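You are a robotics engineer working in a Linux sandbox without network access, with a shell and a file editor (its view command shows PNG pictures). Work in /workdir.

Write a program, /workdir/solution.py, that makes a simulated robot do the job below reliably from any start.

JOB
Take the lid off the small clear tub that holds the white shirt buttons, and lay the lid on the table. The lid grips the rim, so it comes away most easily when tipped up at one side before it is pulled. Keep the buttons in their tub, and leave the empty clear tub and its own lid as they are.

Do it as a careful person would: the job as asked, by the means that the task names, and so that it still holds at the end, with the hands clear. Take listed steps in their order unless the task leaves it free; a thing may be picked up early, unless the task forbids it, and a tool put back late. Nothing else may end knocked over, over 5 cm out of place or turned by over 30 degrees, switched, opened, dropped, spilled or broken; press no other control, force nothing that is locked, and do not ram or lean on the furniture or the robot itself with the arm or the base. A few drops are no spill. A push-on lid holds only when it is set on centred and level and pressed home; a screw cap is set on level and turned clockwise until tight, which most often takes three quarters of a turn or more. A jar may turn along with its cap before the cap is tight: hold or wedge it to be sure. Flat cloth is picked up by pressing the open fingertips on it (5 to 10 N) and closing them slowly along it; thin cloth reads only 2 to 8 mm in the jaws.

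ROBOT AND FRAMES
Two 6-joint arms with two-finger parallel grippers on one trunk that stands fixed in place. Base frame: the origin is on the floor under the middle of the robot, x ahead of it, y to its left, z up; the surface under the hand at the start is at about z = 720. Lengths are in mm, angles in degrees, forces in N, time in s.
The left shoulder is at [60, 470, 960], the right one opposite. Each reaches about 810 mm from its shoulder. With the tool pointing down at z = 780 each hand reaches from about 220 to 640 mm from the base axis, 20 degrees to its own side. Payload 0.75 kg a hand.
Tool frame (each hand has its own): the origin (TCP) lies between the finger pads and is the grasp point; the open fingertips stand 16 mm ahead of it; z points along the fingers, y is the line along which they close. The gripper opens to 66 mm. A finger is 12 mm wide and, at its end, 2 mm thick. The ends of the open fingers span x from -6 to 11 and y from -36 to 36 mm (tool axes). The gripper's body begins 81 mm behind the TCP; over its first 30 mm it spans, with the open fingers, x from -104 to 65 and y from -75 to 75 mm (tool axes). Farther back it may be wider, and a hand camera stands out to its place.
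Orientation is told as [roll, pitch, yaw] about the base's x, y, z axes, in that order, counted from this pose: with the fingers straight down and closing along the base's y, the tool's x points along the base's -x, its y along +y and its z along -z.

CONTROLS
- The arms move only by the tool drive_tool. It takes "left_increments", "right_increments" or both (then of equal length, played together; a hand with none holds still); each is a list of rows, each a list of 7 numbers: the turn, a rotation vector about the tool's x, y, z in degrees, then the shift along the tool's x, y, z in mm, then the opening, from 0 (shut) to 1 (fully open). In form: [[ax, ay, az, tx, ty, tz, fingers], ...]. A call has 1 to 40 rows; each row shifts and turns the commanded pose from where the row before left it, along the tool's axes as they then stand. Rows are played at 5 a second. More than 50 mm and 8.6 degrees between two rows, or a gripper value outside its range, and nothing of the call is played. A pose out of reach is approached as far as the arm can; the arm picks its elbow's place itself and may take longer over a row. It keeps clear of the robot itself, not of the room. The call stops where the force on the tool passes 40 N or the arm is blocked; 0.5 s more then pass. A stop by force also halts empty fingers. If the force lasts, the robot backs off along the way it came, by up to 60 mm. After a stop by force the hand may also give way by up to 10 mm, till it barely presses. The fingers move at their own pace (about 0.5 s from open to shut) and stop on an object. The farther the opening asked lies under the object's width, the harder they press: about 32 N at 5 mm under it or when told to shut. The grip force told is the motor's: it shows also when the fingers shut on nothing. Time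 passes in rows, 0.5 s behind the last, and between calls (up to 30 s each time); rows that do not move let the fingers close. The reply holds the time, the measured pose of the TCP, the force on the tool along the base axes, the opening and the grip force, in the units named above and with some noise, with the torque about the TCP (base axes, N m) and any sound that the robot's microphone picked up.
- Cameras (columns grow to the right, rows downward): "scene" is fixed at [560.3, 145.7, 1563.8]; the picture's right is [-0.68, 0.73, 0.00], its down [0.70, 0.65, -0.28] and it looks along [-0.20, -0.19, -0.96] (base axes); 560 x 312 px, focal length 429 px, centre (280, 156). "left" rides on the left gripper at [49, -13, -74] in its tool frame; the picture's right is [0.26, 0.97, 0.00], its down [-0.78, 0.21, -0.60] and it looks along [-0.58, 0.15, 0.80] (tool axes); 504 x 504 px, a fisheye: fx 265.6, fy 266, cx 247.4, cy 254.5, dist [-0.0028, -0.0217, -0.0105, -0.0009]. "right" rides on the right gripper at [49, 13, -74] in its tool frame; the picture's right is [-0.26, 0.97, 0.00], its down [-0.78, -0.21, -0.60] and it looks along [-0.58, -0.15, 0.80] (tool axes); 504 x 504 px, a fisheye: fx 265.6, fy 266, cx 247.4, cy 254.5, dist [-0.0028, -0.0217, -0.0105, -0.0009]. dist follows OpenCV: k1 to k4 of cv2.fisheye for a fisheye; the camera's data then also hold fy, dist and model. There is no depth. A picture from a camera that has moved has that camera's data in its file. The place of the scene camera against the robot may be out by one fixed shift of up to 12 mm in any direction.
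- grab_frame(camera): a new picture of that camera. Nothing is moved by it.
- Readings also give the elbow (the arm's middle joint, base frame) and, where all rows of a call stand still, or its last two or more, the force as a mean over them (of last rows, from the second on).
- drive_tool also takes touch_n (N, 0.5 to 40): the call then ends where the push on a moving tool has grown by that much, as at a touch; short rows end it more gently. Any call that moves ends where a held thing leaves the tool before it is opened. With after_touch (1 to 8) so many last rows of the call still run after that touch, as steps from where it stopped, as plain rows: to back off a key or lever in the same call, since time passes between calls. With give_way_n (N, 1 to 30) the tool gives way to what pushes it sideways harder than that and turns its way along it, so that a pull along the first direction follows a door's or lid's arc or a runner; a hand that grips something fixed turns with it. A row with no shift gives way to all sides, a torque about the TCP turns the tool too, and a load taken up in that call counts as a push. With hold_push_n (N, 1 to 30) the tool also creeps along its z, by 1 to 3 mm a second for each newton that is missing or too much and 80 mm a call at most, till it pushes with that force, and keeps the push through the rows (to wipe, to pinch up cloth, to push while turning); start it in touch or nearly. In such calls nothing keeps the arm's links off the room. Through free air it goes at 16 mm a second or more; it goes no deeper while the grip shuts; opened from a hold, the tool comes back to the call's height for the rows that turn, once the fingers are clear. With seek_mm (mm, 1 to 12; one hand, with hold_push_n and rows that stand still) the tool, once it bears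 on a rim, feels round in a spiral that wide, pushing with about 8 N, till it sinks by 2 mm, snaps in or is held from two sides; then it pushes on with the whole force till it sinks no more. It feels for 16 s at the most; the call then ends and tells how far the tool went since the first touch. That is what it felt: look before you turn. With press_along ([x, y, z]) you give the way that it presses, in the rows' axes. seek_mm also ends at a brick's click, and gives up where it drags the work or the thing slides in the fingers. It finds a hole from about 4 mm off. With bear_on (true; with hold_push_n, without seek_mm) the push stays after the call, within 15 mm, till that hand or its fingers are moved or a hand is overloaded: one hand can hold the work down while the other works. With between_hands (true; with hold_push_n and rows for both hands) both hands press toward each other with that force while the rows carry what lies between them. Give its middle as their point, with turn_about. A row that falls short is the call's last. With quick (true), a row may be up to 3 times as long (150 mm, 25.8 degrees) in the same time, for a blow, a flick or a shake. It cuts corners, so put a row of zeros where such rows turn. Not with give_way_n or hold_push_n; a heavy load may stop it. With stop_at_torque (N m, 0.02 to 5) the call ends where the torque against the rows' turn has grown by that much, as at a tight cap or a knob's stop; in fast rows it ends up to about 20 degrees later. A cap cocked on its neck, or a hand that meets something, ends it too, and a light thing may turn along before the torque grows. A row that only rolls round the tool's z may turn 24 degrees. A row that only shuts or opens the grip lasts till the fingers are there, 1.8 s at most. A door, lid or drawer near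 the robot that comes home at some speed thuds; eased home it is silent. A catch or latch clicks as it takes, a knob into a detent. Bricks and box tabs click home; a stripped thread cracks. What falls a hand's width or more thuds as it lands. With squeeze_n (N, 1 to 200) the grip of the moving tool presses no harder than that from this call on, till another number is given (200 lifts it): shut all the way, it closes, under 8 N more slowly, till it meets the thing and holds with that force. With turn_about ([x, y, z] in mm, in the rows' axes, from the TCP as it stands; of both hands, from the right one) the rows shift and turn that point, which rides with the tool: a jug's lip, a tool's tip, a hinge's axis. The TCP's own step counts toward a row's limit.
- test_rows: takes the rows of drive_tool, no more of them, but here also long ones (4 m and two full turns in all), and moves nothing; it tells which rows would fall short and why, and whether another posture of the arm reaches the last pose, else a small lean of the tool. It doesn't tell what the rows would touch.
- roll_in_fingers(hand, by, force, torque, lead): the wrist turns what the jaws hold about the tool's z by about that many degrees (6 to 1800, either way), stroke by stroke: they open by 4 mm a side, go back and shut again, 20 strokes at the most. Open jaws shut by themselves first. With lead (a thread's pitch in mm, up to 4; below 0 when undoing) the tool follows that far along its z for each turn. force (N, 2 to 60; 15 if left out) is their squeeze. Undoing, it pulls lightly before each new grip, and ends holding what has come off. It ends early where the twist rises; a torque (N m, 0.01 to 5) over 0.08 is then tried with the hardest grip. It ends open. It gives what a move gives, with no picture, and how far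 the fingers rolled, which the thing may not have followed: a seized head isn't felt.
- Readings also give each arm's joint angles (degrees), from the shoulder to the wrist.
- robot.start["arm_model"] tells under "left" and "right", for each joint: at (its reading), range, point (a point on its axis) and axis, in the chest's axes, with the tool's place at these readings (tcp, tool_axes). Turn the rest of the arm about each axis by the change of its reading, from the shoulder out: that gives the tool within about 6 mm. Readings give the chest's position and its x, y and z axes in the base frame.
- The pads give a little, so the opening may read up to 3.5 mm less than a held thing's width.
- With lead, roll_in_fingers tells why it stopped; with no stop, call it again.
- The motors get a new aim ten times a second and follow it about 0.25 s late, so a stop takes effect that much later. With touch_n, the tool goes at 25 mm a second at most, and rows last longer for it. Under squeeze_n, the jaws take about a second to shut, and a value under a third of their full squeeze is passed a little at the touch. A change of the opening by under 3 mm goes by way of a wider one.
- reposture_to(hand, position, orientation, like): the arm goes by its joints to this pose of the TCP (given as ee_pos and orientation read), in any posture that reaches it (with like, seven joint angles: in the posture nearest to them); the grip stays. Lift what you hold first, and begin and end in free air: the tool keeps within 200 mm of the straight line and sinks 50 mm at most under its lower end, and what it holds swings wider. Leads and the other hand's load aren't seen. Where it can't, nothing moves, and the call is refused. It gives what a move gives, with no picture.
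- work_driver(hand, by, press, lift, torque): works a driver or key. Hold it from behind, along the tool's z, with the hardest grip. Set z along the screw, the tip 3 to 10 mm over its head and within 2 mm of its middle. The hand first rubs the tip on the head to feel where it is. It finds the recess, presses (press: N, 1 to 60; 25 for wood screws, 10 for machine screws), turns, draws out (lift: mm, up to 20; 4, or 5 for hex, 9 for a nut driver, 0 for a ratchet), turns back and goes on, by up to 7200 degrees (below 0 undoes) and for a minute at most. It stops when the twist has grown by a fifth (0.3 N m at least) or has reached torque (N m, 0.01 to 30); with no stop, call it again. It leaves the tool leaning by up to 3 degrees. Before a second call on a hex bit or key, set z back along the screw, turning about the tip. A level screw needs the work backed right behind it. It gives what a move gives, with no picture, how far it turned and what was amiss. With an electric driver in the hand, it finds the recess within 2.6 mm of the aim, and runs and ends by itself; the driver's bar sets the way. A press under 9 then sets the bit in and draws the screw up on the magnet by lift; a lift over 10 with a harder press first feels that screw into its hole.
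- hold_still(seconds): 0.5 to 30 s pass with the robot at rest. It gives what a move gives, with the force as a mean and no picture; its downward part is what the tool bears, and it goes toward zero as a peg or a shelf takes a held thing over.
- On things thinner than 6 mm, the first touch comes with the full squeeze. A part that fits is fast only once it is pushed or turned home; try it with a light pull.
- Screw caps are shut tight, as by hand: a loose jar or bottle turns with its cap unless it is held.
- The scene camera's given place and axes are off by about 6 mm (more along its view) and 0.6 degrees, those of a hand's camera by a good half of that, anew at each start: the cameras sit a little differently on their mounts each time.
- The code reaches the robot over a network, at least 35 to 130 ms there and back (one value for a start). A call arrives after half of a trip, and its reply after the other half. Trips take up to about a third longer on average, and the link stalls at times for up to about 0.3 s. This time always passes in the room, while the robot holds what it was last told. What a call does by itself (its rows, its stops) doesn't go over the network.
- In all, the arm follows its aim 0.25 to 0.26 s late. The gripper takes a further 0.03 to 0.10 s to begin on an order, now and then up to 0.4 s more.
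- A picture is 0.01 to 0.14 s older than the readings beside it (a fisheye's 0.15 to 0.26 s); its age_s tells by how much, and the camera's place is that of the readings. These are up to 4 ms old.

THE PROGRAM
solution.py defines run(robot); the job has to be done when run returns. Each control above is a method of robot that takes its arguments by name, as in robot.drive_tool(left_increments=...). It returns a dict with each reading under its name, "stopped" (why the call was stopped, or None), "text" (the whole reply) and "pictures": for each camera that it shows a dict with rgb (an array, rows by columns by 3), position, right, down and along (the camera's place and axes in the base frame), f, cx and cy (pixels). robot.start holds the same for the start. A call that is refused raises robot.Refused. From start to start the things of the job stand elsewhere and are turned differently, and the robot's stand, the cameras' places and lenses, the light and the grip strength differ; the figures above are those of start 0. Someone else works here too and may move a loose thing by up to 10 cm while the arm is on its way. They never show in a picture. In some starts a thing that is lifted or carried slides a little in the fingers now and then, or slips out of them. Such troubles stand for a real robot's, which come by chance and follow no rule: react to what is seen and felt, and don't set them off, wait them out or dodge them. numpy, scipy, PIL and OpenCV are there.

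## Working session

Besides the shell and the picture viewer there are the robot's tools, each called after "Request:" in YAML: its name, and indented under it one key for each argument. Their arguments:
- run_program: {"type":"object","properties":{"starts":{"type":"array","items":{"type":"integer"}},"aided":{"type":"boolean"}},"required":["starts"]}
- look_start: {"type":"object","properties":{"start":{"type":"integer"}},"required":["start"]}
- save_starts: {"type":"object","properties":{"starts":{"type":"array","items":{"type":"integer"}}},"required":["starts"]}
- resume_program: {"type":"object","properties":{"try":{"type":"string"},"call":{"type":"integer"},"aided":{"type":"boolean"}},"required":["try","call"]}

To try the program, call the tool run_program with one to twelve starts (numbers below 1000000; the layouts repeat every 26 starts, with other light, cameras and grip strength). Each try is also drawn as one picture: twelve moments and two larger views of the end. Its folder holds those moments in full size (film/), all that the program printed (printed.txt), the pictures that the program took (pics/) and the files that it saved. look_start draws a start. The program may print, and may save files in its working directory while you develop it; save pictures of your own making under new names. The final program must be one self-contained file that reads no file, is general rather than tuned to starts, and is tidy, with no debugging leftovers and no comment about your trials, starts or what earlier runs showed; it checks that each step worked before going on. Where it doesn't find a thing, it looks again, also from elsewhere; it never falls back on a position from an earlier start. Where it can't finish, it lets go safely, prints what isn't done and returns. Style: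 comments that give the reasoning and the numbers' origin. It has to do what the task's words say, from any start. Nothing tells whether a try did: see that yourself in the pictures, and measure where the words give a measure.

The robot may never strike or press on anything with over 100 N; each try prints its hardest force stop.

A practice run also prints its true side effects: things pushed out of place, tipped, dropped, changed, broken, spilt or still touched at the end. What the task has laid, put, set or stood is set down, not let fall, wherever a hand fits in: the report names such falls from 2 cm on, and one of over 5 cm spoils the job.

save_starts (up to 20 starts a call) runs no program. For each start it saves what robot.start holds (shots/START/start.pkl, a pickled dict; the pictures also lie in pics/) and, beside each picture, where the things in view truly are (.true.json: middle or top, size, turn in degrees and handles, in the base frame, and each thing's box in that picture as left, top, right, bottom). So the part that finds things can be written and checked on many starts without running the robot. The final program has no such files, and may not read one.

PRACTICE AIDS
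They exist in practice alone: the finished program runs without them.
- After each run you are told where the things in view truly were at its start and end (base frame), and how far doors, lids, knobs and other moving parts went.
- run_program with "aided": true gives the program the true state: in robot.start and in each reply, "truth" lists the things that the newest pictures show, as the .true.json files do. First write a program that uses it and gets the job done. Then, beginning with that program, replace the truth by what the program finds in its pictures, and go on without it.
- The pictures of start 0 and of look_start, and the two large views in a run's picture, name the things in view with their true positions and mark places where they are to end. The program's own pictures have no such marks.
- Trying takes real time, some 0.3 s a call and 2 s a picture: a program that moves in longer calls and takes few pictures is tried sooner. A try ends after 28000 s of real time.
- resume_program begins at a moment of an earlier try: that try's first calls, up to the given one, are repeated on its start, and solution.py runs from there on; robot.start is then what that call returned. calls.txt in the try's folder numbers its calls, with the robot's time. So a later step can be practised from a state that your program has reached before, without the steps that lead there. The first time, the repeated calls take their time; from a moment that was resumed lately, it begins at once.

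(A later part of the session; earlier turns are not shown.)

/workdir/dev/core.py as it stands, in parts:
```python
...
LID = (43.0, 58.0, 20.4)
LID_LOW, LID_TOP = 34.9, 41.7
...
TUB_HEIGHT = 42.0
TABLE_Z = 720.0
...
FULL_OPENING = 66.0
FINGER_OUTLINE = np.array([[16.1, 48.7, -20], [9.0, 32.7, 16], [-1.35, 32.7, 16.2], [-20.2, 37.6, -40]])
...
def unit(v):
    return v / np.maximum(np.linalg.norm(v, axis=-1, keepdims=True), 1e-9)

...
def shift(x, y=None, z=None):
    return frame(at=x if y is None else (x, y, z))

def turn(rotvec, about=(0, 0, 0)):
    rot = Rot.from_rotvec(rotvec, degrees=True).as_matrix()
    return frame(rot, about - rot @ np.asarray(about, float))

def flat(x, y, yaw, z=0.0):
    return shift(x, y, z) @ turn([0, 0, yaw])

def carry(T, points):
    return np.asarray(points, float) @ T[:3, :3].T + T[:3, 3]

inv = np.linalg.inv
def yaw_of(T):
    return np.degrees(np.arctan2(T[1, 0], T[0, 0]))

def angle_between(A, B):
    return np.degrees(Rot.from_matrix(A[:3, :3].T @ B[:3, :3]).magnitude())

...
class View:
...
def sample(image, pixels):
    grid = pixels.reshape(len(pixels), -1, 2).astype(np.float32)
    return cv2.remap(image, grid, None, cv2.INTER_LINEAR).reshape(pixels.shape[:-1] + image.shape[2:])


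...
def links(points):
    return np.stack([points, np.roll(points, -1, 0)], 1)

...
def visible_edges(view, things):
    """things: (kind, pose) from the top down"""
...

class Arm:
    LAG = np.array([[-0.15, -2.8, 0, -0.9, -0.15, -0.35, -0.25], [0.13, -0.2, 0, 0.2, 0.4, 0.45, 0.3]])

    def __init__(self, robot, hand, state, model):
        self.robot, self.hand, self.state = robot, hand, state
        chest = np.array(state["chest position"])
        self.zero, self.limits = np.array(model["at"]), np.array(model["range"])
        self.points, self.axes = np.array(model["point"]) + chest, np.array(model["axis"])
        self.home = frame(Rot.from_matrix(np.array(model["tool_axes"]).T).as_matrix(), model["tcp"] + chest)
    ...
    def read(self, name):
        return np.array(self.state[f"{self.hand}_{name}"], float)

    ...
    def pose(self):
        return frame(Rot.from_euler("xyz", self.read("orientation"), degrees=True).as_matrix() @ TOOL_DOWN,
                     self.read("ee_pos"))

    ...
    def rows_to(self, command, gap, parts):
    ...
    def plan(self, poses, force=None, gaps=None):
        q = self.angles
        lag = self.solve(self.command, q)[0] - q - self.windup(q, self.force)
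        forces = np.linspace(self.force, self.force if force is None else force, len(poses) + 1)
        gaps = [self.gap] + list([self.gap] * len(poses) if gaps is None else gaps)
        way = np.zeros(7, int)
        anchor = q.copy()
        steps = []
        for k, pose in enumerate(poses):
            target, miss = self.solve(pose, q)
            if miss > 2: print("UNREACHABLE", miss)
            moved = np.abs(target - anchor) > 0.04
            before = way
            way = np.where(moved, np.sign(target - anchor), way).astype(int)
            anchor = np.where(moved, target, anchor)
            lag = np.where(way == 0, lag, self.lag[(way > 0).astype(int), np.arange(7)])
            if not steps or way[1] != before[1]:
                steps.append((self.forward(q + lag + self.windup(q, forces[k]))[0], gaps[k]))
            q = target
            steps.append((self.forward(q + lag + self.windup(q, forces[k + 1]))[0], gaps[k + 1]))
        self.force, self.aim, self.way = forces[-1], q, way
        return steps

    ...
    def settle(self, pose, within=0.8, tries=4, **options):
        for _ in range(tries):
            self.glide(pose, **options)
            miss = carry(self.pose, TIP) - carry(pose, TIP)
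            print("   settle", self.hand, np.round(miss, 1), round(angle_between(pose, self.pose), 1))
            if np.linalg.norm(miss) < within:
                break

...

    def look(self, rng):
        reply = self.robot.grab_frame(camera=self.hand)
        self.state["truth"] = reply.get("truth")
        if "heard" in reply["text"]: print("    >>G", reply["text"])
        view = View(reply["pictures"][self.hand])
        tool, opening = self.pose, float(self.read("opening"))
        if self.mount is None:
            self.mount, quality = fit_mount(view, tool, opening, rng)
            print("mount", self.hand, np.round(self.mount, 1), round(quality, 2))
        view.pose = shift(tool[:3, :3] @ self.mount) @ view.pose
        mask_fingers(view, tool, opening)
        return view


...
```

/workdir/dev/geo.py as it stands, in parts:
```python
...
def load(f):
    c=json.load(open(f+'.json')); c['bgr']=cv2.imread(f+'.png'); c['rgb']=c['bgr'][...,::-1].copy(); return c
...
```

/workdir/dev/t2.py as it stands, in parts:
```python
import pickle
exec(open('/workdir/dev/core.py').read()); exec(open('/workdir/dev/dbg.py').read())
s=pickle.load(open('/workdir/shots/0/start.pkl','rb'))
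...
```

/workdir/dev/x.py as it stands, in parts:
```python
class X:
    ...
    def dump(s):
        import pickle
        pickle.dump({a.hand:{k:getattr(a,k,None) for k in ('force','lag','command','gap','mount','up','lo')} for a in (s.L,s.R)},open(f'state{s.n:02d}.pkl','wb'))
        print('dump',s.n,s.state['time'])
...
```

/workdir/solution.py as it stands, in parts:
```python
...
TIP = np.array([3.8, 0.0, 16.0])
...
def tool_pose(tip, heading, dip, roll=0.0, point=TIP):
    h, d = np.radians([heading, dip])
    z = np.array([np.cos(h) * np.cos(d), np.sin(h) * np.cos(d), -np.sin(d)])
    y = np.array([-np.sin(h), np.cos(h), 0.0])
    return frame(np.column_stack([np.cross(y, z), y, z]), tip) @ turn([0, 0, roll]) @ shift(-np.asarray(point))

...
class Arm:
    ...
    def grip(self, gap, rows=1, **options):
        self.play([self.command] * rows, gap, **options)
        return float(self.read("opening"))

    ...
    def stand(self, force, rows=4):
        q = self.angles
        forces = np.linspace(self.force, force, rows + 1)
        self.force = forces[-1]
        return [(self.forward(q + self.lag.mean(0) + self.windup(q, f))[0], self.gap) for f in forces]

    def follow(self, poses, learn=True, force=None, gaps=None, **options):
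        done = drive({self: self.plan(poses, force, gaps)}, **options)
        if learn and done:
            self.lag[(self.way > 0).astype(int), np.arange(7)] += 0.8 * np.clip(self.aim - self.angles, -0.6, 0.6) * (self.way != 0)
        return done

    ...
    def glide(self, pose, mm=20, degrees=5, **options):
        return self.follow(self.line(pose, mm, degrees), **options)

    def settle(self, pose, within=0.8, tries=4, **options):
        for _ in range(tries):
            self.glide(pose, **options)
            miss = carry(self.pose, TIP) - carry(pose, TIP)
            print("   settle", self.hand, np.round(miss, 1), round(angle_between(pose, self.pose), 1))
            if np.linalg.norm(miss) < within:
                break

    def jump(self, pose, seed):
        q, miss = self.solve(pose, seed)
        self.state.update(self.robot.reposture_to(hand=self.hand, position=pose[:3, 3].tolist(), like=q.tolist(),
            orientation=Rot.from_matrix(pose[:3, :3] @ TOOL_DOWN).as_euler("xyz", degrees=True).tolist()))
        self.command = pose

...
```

```bash
mkdir -p /workdir/src && cd /workdir && python3 - <<'E'
s=open('dev/core.py').read()
geo=s[:s.index('STEP_PX')]
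open('src/a_geometry.py','w').write("from collections import namedtuple\n\n"+geo)
arm=s[s.index('class Arm'):]
arm=arm.replace('''            if miss > 2: print("UNREACHABLE", miss)\n''','''            if miss > 3:\n                raise Trouble(f"the {self.hand} hand cannot reach where it is needed")\n''')
arm=arm.replace('''round(angle_between(pose, self.pose), 1))\n''','''round(angle_between(pose, self.pose), 1))  # dbg\n''')
a=arm.index('    def look'); 
arm=arm[:a]+'''    def look(self):
        reply = self.robot.grab_frame(camera=self.hand)
        self.state["truth"] = reply.get("truth")  # dbg
        listen(self.state, reply)
        view = View(reply["pictures"][self.hand])
        tool, opening = self.pose, float(self.read("opening"))
        if self.mount is None:
            self.mount = fit_mount(view, tool, opening)
        view.pose = shift(tool[:3, :3] @ self.mount) @ view.pose
        mask_fingers(view, tool, opening)
        return view


def listen(state, reply):
    state["sounds"] += [line for line in reply["text"].splitlines() if "heard" in line]
    dbg_text(reply)  # dbg


def drive(plans, **options):
    rows = {arm: [] for arm in plans}
    for k in range(max(map(len, plans.values()))):
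        steps = {arm: plan[min(k, len(plan) - 1)] for arm, plan in plans.items()}
        parts = 1 + int(max(max(np.linalg.norm(command[:3, 3] - arm.command[:3, 3]) / 45, angle_between(command, arm.command) / 8)
                            for arm, (command, _) in steps.items()))
        for arm, step in steps.items():
            rows[arm] += arm.rows_to(*step, parts)
    robot, state = arm.robot, arm.state
    for first in range(0, len(rows[arm]), 40):
        reply = robot.drive_tool(**{f"{arm.hand}_increments": rows[arm][first:first + 40] for arm in plans}, **options)
        state.update(reply)
        listen(state, reply)
        if state["stopped"]:
            print("STOPPED", state["stopped"])  # dbg
            for arm in plans:
                arm.command, arm.force = arm.pose, np.zeros(3)
            return False
    return True
'''
open('src/c_arm.py','w').write("\n\nclass Trouble(Exception):\n    pass\n\n\n"+arm)
E
cat > src/b_vision.py <<'E'
STEP_PX = 0.5
RNG = np.random.default_rng(0)


def edge_profiles(view, ends, reach):
    along = ends[:, 1] - ends[:, 0]
    normal = unit(along)[:, ::-1] * [-1, 1]
    offsets = np.arange(-reach, reach + 0.01, STEP_PX)
    grid = (ends[:, None, None, 0] + np.linspace(0, 1, 12)[:, None, None] * along[:, None, None]
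            + offsets[:, None] * normal[:, None, None])
    colour = sample(view.rgb, grid).mean(1)
    slope = gaussian_filter1d(colour, 0.9 / STEP_PX, axis=1, order=1) / STEP_PX
    usable = sample(view.usable, grid).min(1) > 0.99
    return normal, slope, usable


def edge_evidence(slope, usable):
    size = np.linalg.norm(slope, axis=-1) / np.sqrt(3)
    peak = (size >= np.roll(size, 1, 1)) & (size > np.roll(size, -1, 1)) & usable
    return peak * size ** 2 / (size ** 2 + 1.3 ** 2)


def fit_edges(view, outline, x, spread, reach, evidence=edge_evidence):
    place, weights = outline(x)
    ends = place(x)
    normal, slope, usable = edge_profiles(view, ends, reach + 4)
    weights = weights * np.clip(np.linalg.norm(ends[:, 1] - ends[:, 0], axis=1) / 8, 0, 1)
    marks = evidence(slope, usable)
    free = np.flatnonzero(spread)
    basis, offset = np.diag(spread)[free], x[free] / spread[free]
    jac = np.array([((place(x + 0.01 * d) - ends).mean(1) * normal).sum(1) / 0.01 for d in basis])
    rows, middle = np.arange(len(ends)), (marks.shape[1] - 1) / 2
    if not usable.any():
        return 0.0, x

    def score(u, blur):
        table = np.minimum(gaussian_filter1d(marks, blur / STEP_PX, axis=1) * blur / STEP_PX * 2.507, 1)
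        table = np.where(usable, table - table[usable].mean(), 0)
        at = np.clip(middle + u @ jac / STEP_PX, 0, 2 * middle - 1e-6)
        k = at.astype(int)
        value = table[rows, k] * (k + 1 - at) + table[rows, k + 1] * (at - k)
        return value @ weights - 0.25 * ((u + offset) ** 2).sum(-1)

    stiffness = (jac * weights) @ jac.T / weights.sum()

    def jitter(px, n):
        cov = inv(stiffness / px ** 2 + np.eye(len(free)) * max(1, 4 / px))
        return RNG.standard_normal((n, len(free))) @ np.linalg.cholesky(cov).T

    swarm = np.vstack([np.zeros(len(free)), jitter(reach / 4, 2400)])
    for px in np.geomspace(max(reach / 10, 0.6), reach / 40, 12):
        best = swarm[np.argsort(-score(swarm, np.clip(1.5 * px, 1.0, 2.5)))[:20]]
        swarm = np.vstack([best, np.repeat(best, 30, 0) + jitter(px, 600)])
    values = score(swarm, 1.0)
    seen = weights @ usable[:, int(middle)]
    return values.max() / max(seen, 0.5 * weights.sum()), x + swarm[values.argmax()] @ basis


def search_edges(view, outline, spread, starts, evidence=edge_evidence):
    spread = np.array(spread, float)
    guesses = np.zeros((starts, len(spread)))
    guesses[1:, :3] = RNG.uniform(-1.7, 1.7, (starts - 1, 3)) * spread[:3]
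    for reach, keep in ((24, starts // 4 + 2), (12, 3), (8, 2), (5, 1), (3, 1)):
        fits = sorted((fit_edges(view, outline, x, spread, reach, evidence) for x in guesses), key=lambda fit: -fit[0])
        guesses = [x for _, x in fits[:keep]]
    return fits[0]


def finger_edges(opening):
    outline = FINGER_OUTLINE - [0, (FULL_OPENING - opening) / 2, 0]
    segments = []
    for finger in (outline, (outline * [1, -1, 1])[::-1]):
        for a, b in zip(finger, finger[1:]):
            points = a + np.linspace(0.12, 0.88, 4)[:, None] * (b - a)
            segments.append(links(points)[:-1])
    return np.vstack(segments)


def finger_evidence(slope, usable):
    return edge_evidence(np.maximum(slope, 0) / 5, usable)


def fit_mount(view, tool, opening):
    segments = finger_edges(opening)

    def outline(_):
        return (lambda x: view.pixels(carry(tool, segments - x))), np.full(len(segments), 3.0)
    quality, x = search_edges(view, outline, [4, 4, 4], 8, finger_evidence)
    print("mount", x, round(quality, 2))  # dbg
    return x


def mask_fingers(view, tool, opening):
    outline = np.vstack([FINGER_OUTLINE, [[-25, 60, -55], [20, 62, -50]]]) - [0, (FULL_OPENING - opening) / 2, 0]
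    for side in (1, -1):
        ends = links(outline * [1, side, 1])
        points = ends[:, :1] + np.linspace(0, 1, 8)[:, None] * (ends[:, 1:] - ends[:, :1])
        polygon = np.round(view.pixels(carry(tool, points.reshape(-1, 3)))).astype(np.int32)
        cv2.fillPoly(view.usable, [polygon], 0)
        cv2.polylines(view.usable, [polygon], True, 0, 7)


Stack = namedtuple("Stack", "lower tub lid")


def loose(mm, degrees):
    return [mm, mm, mm, degrees, degrees, degrees]


def sliding(mm, degrees):
    return [mm, mm, 0, 0, 0, degrees]


FIXED = loose(0, 0)


def moved(x, about):
    return shift(x[:3]) @ turn(x[3:6], about)


def fit_things(view, things, spread):
    def outline(x):
        segments, weights, owners = visible_edges(view, things(x))

        def place(x):
            T = np.array([pose for _, pose in things(x)])[owners]
            return view.pixels(segments @ T[:, :3, :3].transpose(0, 2, 1) + T[:, None, :3, 3])
        return place, weights
    return search_edges(view, outline, spread, int(2 * spread[0]))


def stack_things(stack):
    things = [("lid", stack.lid), ("tub", stack.tub), ("lid", stack.lower), ("tub", stack.lower)]
    return [(kind, pose) for kind, pose in things if pose is not None]


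def fit_stack(view, stack, whole, tub=FIXED, lid=FIXED):
    def posed(x):
        error = moved(x[:6], stack.tub[:3, 3])
        slide = error @ stack.tub @ moved(x[6:12], (0, 0, TUB_HEIGHT / 2)) @ inv(stack.tub)
        return Stack(error @ stack.lower, slide @ stack.tub,
                     None if stack.lid is None else slide @ stack.lid @ moved(x[12:], (0, 0, LID_TOP)))
    quality, x = fit_things(view, lambda x: stack_things(posed(x)), whole + tub + lid)
    dbg_fit(view, stack, (whole, tub, lid), posed(x), quality)  # dbg
    return quality, posed(x)


CELL = 2.0
YAWS = np.arange(-90, 90, 5)


def grid(xs, ys, z=0.0):
    return np.stack(np.meshgrid(np.arange(*xs, CELL), np.arange(*ys, CELL), [z], indexing="ij"), -1)[:, :, 0]


def top_view(view, points):
    pixels = view.pixels(points)
    seen = cv2.erode(sample(view.usable, pixels), np.ones((3, 3))) > 0.99
    return sample(cv2.GaussianBlur(view.rgb, None, 0.7), pixels), seen


def edge_field(colour, seen):
    gx, gy = np.gradient(colour, axis=(0, 1))
    doubled = ((gx + 1j * gy) ** 2).mean(-1)
    return seen * doubled / (np.abs(doubled) + 2.5 ** 2)


def unlike_table(colour, seen):
    ratio = np.log((colour + 10) / (np.percentile(colour[seen], 65, axis=0) + 10))
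    return seen & ((ratio.mean(-1) < -0.55) | (np.ptp(ratio, axis=-1) > 0.3))


def beyond_lid(points):
    a, b, r = LID
    out = np.sign(points[..., :2]) * np.maximum(np.abs(points[..., :2]) - [a - r, b - r], 0)
    return np.linalg.norm(out, axis=-1) - r, np.arctan2(out[..., 1], out[..., 0])


def correlate(field, template):
    return sum(cv2.filter2D(part(field).astype(np.float32), -1, part(template), borderType=cv2.BORDER_CONSTANT)
               for part in (np.real, np.imag))


def rim_scores(field):
    scores = []
    for yaw in YAWS:
        distance, normal = beyond_lid(carry(flat(0, 0, -yaw), grid((-72, 73), (-72, 73))))
        band = np.exp(-0.5 * ((distance + 2) / 2.5) ** 2 + 2j * (normal + np.radians(yaw)))
        sides = [band * (np.round(normal / np.pi * 2) % 4 == k) for k in range(4)]
        scores.append([correlate(field, side / np.abs(side).sum()) for side in sides])
    return np.array(scores)


def find_lower(view, upper):
    local = grid((-130, 131), (-130, 131))
    eye = carry(inv(upper), view.pose[:3, 3])
    distance = beyond_lid(local + (eye - local) * TUB_HEIGHT / eye[2])[0]
    field = edge_field(*top_view(view, carry(upper, local))) * np.select([distance > 4, distance < -16], [1, 0.5])
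    scores = rim_scores(field).mean(1)
    for score, yaw in zip(scores, YAWS):
        score *= beyond_lid(carry(flat(0, 0, -yaw), local))[0] < -5
    k, i, j = np.unravel_index(scores.argmax(), scores.shape)
    return upper @ flat(*local[i, j, :2], YAWS[k], -TUB_HEIGHT)


def find_stacks(view):
    points = grid((200, 780), (-400, 480), TABLE_Z + 2 * TUB_HEIGHT)
    colour, seen = top_view(view, points)
    pale = cv2.dilate(unlike_table(colour, seen).astype(np.uint8), np.ones((11, 11))) == 0
    sides = rim_scores(edge_field(colour, seen & pale))
    scores = (sides.mean(1) + sides.min(1)) / 2
    for _ in range(4):
        k, i, j = np.unravel_index(scores.argmax(), scores.shape)
        upper = flat(*points[i, j, :2], YAWS[k], TABLE_Z + TUB_HEIGHT)
        yield scores.max(), Stack(find_lower(view, upper), upper, upper)
        alike = np.abs((YAWS - YAWS[k] + 90) % 180 - 90) < 40
        scores[alike[:, None, None] & (np.linalg.norm(points - points[i, j], axis=-1) < 50)] = 0
E
cat > src/dbg.py <<'E'

import pickle, time
np.set_printoptions(suppress=True, precision=1, linewidth=200)
DBG = {'n': 0, 'state': {}, 'save': True}
def overlay(view, things, S=2):
    im = cv2.resize(view.rgb[..., ::-1].astype(np.uint8), None, fx=S, fy=S, interpolation=cv2.INTER_CUBIC)
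    if things:
        seg, w, own = visible_edges(view, things)
        for s, o in zip(seg, own):
            for p in view.pixels(carry(things[o][1], [s[0], s.mean(0)])):
                cv2.circle(im, tuple(np.round((p + .5) * S - .5).astype(int).tolist()), 2, [(0, 0, 255), (0, 140, 255), (255, 0, 0), (255, 0, 255)][o], -1)
    return im
def pstr(T):
    return "(%.1f %.1f %.1f; %.1f %.1f %.1f)" % (*T[:3, 3], *Rot.from_matrix(T[:3, :3]).as_euler('xyz', degrees=True))
def truth():
    return ' | '.join(f"{x['name'].replace('shirt button ', '').replace('sorting tub', 'S').replace('tub lid', 'lid')} {' '.join(str(int(v)) for v in x['centre'])} y{x['yaw']:.0f} t{x['tilt']}" for x in sorted(DBG['state'].get('truth') or [], key=lambda x: x['name']) if 'shirt button tub' in x['name'] or 'sorting' in x['name'])
def dbg_text(reply):
    for line in reply["text"].split("\n"):
        if 'heard' in line or 'stop' in line and not line.startswith('stops so far') or 'short' in line or 'left the' in line: print("    >>", line[:200])
def dbg_pic(view, things=None):
    DBG['n'] += 1
    if DBG['save']: cv2.imwrite(f"v{DBG['n']:02d}.jpg", overlay(view, things))
    t = truth()
    if t != DBG.get('t'): print('      T:', t)
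    DBG['t'] = t
def dbg_fit(view, stack, spreads, new, q):
    if not DBG['save']: return
    print(f"fit{DBG['n'] + 1} q{q:.2f}", pstr(new.tub), 'in lo', pstr(inv(new.lower) @ new.tub), '' if new.lid is None or not any(spreads[2]) else 'lid ' + pstr(inv(new.tub) @ new.lid @ shift(0, 0, 38.5)))
    dbg_pic(view, stack_things(new))
    pickle.dump(dict(lens={k: v for k, v in view.lens.items() if k != 'rgb'}, png=cv2.imencode('.png', view.rgb.astype(np.uint8))[1].tobytes(), pose=view.pose.tolist(), usable=cv2.imencode('.png', view.usable.astype(np.uint8))[1].tobytes(), stack=[p if p is None else p.tolist() for p in stack], new=[p if p is None else p.tolist() for p in new], spreads=spreads, q=float(q), truth=DBG['state'].get('truth')), open(f"f{DBG['n']:02d}.pkl", 'wb'))
def dbg_rep(job, tag, look=None):
    out = [tag, DBG['state'].get('time')]
    for a in (job.left, job.right):
        if a.stack is None: continue
        g = float(a.read('opening')) / 2
        out += [a.hand[0].upper(), carry(inv(a.stack.tub) @ a.pose, [[-1.35, y, 16] for y in (g, -g)]).ravel(), 'F', a.read('force').round(), 'g', a.read('opening'), a.read('grip_force')]
    print('*', *out)
    if look: dbg_pic(look.look())
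E
cat > dev/t3.py <<'E'
import pickle,json,sys,time
for n in ('a_geometry','b_vision','c_arm','dbg'): exec(open(f'/workdir/src/{n}.py').read())
from multiprocessing import Pool
cv2.setNumThreads(1)
def one(k):
    s=pickle.load(open(f'/workdir/shots/{k}/start.pkl','rb')); v=View(s['pictures']['scene'])
    d=json.load(open(f'/workdir/shots/{k}/pics/000_scene.true.json')); d=d if isinstance(d,list) else d['things']
    c=np.array([t for t in d if t['name']=='shirt button tub'][0]['centre'])
    def kind(s):
        d=np.linalg.norm(s.tub[:2,3]-c[:2]); return 'T' if d<26 and abs(yaw_of(s.tub))<8 else 'n' if d<60 else '-'
    return f'{k:2d} '+' '.join("%s%.2f"%(kind(s),q) for q,s in find_stacks(v))
if __name__=='__main__':
    r=Pool().map(one,range(40)); print('\n'.join('  |  '.join(r[i:i+4]) for i in range(0,len(r),4)))
E
export OMP_NUM_THREADS=1 OPENBLAS_NUM_THREADS=1; time python3 dev/t3.py; grep -h -A3 -i "heard" runs/017_start0/printed.txt | head -3; python3 -c "
import pickle; s=pickle.load(open('shots/0/start.pkl','rb')); print(list(s.keys()))"; cat dev/e5.py | head -30
```

```text
 0 T0.53 n0.46 n0.19 n0.19  |   1 T0.59 n0.38 n0.20 n0.14  |   2 T0.57 n0.44 -0.20 -0.19  |   3 T0.50 n0.31 n0.20 -0.18
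 4 T0.58 n0.31 n0.24 n0.18  |   5 T0.55 n0.45 n0.20 n0.19  |   6 n0.50 T0.47 n0.19 -0.17  |   7 T0.53 n0.47 n0.24 n0.19
 8 T0.61 n0.43 n0.19 -0.18  |   9 T0.50 n0.42 -0.19 n0.18  |  10 T0.57 n0.43 n0.23 n0.18  |  11 n0.36 T0.36 -0.20 -0.19
12 T0.51 n0.50 -0.24 -0.22  |  13 T0.60 n0.41 -0.20 -0.19  |  14 T0.55 n0.46 n0.23 n0.22  |  15 T0.54 n0.41 n0.18 n0.16
16 T0.44 n0.33 -0.18 -0.18  |  17 T0.55 n0.36 n0.23 n0.18  |  18 T0.59 n0.33 -0.23 n0.20  |  19 T0.49 n0.29 -0.20 n0.20
20 T0.52 n0.31 n0.21 -0.18  |  21 T0.47 n0.28 -0.25 -0.22  |  22 T0.60 n0.38 n0.19 -0.19  |  23 n0.50 T0.48 -0.18 n0.18
24 T0.44 n0.38 -0.22 -0.18  |  25 T0.53 n0.50 n0.19 n0.19  |  26 T0.42 n0.29 n0.16 -0.15  |  27 T0.64 n0.45 n0.19 n0.19
28 T0.49 n0.36 n0.18 n0.17  |  29 T0.49 n0.40 n0.17 n0.16  |  30 T0.51 n0.42 n0.19 n0.18  |  31 T0.56 n0.34 n0.20 n0.18
32 T0.51 n0.39 -0.19 -0.17  |  33 T0.39 n0.32 -0.18 -0.18  |  34 T0.57 n0.52 -0.21 n0.20  |  35 T0.59 n0.45 n0.20 n0.18
36 T0.35 n0.24 n0.17 n0.17  |  37 T0.57 n0.32 n0.20 -0.18  |  38 T0.51 n0.42 n0.21 n0.20  |  39 T0.48 n0.26 -0.20 n0.20
    >> heard: pop
  16 L [-23.4  52.3  24.1  10.8  50.7  23.9] [ 0.4 19.1 -2.3] R [-12.6 -39.2  27.2  -3.5 -42.7  38.4] [  2.3 -17.2  -3. ] g 14.9 0.1
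see3 right 0 [549.4  81.2 775.5] [ 3.7 -0.3  1.5] lo [ 34.   6. -42.] [ 0.   0.  88.6] tip [ -5.2 -43.7  29.6] head 56.1 dip 10.8 open 14.9 0.1 F [  2.3 -17.2  -3. ]
['stopped', 'text', 'time', 'left_ee_pos', 'left_orientation', 'left_force', 'left_moment', 'left_opening', 'left_grip_force', 'left_joint angles', 'left_elbow', 'right_ee_pos', 'right_orientation', 'right_force', 'right_moment', 'right_opening', 'right_grip_force', 'right_joint angles', 'right_elbow', 'chest position', 'chest axes', 'pictures', 'arm_model']
def corner(r,z): return [-22.6-r*.707,-37.6-r*.707,z]
def run(robot):
    x=X(robot); L,R=x.L,x.R; x.restore(SAVED)
    R.grip(26)
    R.settle(R.up@tool_pose(corner(34,38.5),45,15,-90)); x.see(R)
    R.settle(R.up@tool_pose(corner(26,38.5),45,15,-90),mm=4); x.see(R); x.dump()
    R.settle(R.up@tool_pose(corner(15,38),45,15,-90),mm=3,tries=3); x.see(R); x.dump()
    R.grip(0,3); x.see(R,fit=False); x.see(L); x.dump()
    R.glide(shift(0,0,10)@R.pose,mm=3); x.see(R,fit=False); x.see(L,fit=False)
    R.glide(shift(0,0,15)@R.pose,mm=3); x.see(R,fit=False); x.see(L,fit=False)
real	2m11.675s
user	4m2.129s
sys	0m6.742s
```

```bash
cd /workdir && cat > src/d_job.py <<'E'


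LEFT_POSTURE = [25, 55, 0, 61, 40, 55, -86]
RIGHT_POSTURE = [48, 54, 0, 84, 6, -30, -94]
PROP_GAP, PRY_GAP, HOOK_GAP = 34, 8, 30
HOOK_DIP, LAY_DIP = 12, 30


def wall_inset(z):
    return 10.3 - z * np.tan(np.radians(10))


class Job:
    def __init__(self, robot):
        self.robot = robot
        self.state = dict(robot.start, sounds=[])
        DBG["state"] = self.state  # dbg
        self.left, self.right = (Arm(robot, hand, self.state, robot.start["arm_model"][hand]) for hand in ("left", "right"))
        self.left.stack = self.right.stack = None
        self.quarter = 0

    def edge(self, arm, thing=None):
        half = LID[1 - self.quarter % 2]
        thing = arm.stack.tub if thing is None else thing
        return thing @ turn([0, 0, 90 * self.quarter]) @ shift(0, half if arm is self.left else -half, 0)

    def see(self, arm, whole=loose(4, 1.5), tub=sliding(2, 1.5), lid=FIXED):
        quality, arm.stack = fit_stack(arm.look(), arm.stack, whole, tub, lid)
        return quality

    def find(self):
        left, right = self.left, self.right
        scene = View(self.robot.start["pictures"]["scene"])
        found = [stack for score, stack in find_stacks(scene) if score > 0.28]
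        left.jump(shift(found[0].tub[:3, 3]) @ tool_pose([0, 120, 100], -90, 55), LEFT_POSTURE)
        view = left.look()
        fits = [fit_stack(view, stack, loose(14, 3), sliding(5, 3)) for stack in found]
        best = int(np.argmax([quality for quality, _ in fits]))
        left.stack = fits[best][1]
        self.place = found[best].tub
        self.quarter = int(np.round((-10 - yaw_of(self.place)) / 90))
        left.glide(self.edge(left) @ tool_pose([0, 35, 30], -90, 30))
        self.see(left, loose(6, 2))
        right.stack = Stack(*(self.place @ inv(left.stack.tub) @ pose for pose in left.stack))
        right.jump(self.edge(right) @ tool_pose([-100, -57, 125], 45, 20, -90), RIGHT_POSTURE)
        self.see(right, loose(14, 3), sliding(1, 1))
        right.glide(self.edge(right) @ tool_pose([-45, -35, 55], 50, 20, -60))
        self.see(right, loose(6, 2), sliding(1, 1))

    def prop(self, clear):
        return self.edge(self.left) @ tool_pose([0, clear - wall_inset(16), 16], -90, 30, 0, [-1.35, 0, 16])

    def lever(self, clear, z):
        return self.edge(self.right) @ tool_pose([-3 - 0.3 * clear, wall_inset(z) - clear, z], 54, 13, -50, [-1.35, PRY_GAP / 2 + 1, 16])

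    def pry(self, squeeze):
        left, right = self.left, self.right
        inward = {left: -self.edge(left)[:3, 1] * [1, 1, 0], right: self.edge(right)[:3, 1] * [1, 1, 0]}
        left.grip(PROP_GAP)
        left.settle(self.prop(14), tries=1, mm=8)
        self.see(left)
        right.settle(self.lever(30, 22), tries=1, mm=10)
        self.see(right, tub=sliding(1, 1))
        right.grip(PRY_GAP)
        right.settle(self.lever(10, 17), tries=2, mm=5)
        self.see(right, loose(3, 1), sliding(1, 1))
        left.settle(self.prop(1.5), tries=3, mm=3)
        right.settle(self.lever(4, 17), tries=2, mm=3)
        right.glide(self.lever(-3, 19), mm=2, learn=False)
        dbg_rep(self, "touch", left)  # dbg
        drive({arm: arm.plan(arm.line(shift(0, 0, 7) @ arm.pose, 1.2), force=6 * way) for arm, way in inward.items()})
        dbg_rep(self, "6N", left)  # dbg
        drive({arm: arm.stand(squeeze * way, 6) for arm, way in inward.items()})
        dbg_rep(self, "full", left)  # dbg
        for gap in (12, 16, 20, 24, 28):
            right.grip(gap)
            print("gap", gap, right.read("opening"))  # dbg
        dbg_rep(self, "pried", left)  # dbg
        drive({arm: arm.stand(6 * way) for arm, way in inward.items()})
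        dbg_rep(self, "6N", left)  # dbg
        drive({arm: arm.plan(arm.line(shift(8, 0, dz) @ arm.pose, 1.5)) for arm, dz in ((left, -9), (right, -5))})
        dbg_rep(self, "down", left)  # dbg
        drive({arm: arm.plan(arm.line(shift(-mm * inward[arm]) @ arm.pose, 2), force=np.zeros(3)) for arm, mm in ((left, 3), (right, 20))})
        right.glide(self.edge(right) @ tool_pose([-50, -35, 55], 50, 20, -90))
        right.grip(FULL_OPENING)
        left.glide(shift(-30 * inward[left]) @ left.pose, mm=6)
        for arm in (left, right):
            near = self.edge(left, arm.stack.tub)
            arm.stack = arm.stack._replace(lid=near @ shift(-2, 3, 0) @ turn([-2.5, 0, 0], (0, 0, 40)) @ inv(near) @ arm.stack.tub)
            self.see(arm, loose(5, 1.5), sliding(6, 4), loose(2.5, 2))

    def hook(self, y, z, gap=HOOK_GAP, dip=HOOK_DIP):
        return tool_pose([0, y, z], -90, dip, -90, TIP + [0, gap / 2, 0])

    def take(self):
        left = self.left
        left.grip(HOOK_GAP)
        left.settle(self.edge(left) @ self.hook(40, 34, dip=16), tries=1)
        self.see(left, loose(12, 3), sliding(1.5, 1.5), loose(1.5, 1))
        left.settle(self.edge(left) @ self.hook(14, 25), tries=2, mm=6)
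        self.see(left, loose(4, 1.5), sliding(1.5, 1.5), loose(1.5, 1))
        edge = self.edge(left)
        left.settle(edge @ self.hook(-1.5, 26), tries=2, mm=3)
        dbg_rep(self, "under", left)  # dbg
        left.glide(edge @ self.hook(-1.5, 42), mm=2)
        left.glide(edge @ self.hook(-4, 62), mm=3)
        dbg_rep(self, "tipped", left)  # dbg
        gaps = (26, 22, 18, 14, 10, 7)
        left.follow([edge @ self.hook(-4, 62, gap) for gap in gaps], gaps=gaps)
        left.grip(0, 2)
        dbg_rep(self, "pinched", left)  # dbg
        left.glide(edge @ self.hook(-4, 90, 6), mm=6)
        dbg_rep(self, "lifted", self.right)  # dbg
        return left.read("opening") > 2

    def lay(self):
        left = self.left
        spot = shift(-140, 10, -TUB_HEIGHT) @ self.edge(left)
        def held(z, gap, dip=LAY_DIP):
            return spot @ self.hook(np.sqrt(111 ** 2 - min(z, 56) ** 2) - 116, z, gap, dip)
        left.glide(held(130, 6, HOOK_DIP))
        left.glide(held(70, 6), mm=10)
        dbg_rep(self, "above", left)  # dbg
        left.glide(held(42, 6), mm=3)
        dbg_rep(self, "far edge down", left)  # dbg
        gaps = (6, 9, 12, 16, 20, 25, 30, 35, 40, 45, 50, 55, 60, 60, 60)
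        left.follow([held(z, gap) for z, gap in zip(np.linspace(42, 2, len(gaps)), gaps)], gaps=gaps, learn=False)
        dbg_rep(self, "lowered", left)  # dbg
        print("tip z", carry(inv(spot) @ left.pose, TIP + [0, 30, 0]))  # dbg
        left.glide(spot @ self.hook(15, 3, 60, 50), mm=3, degrees=3, learn=False)
        left.glide(spot @ self.hook(40, 80, 60, 55))
        dbg_rep(self, "laid", left)  # dbg


def run(robot):
    job = Job(robot)
    job.find()
    job.pry(18)
    if job.take():
        job.lay()
E
cat > mk.sh <<'E'
#!/bin/bash
cd /workdir/src; cat a_geometry.py b_vision.py c_arm.py dbg.py d_job.py $1 > ../solution.py; python3 -m py_compile ../solution.py
E
chmod +x mk.sh; ./mk.sh
```

```text
(no output)
```

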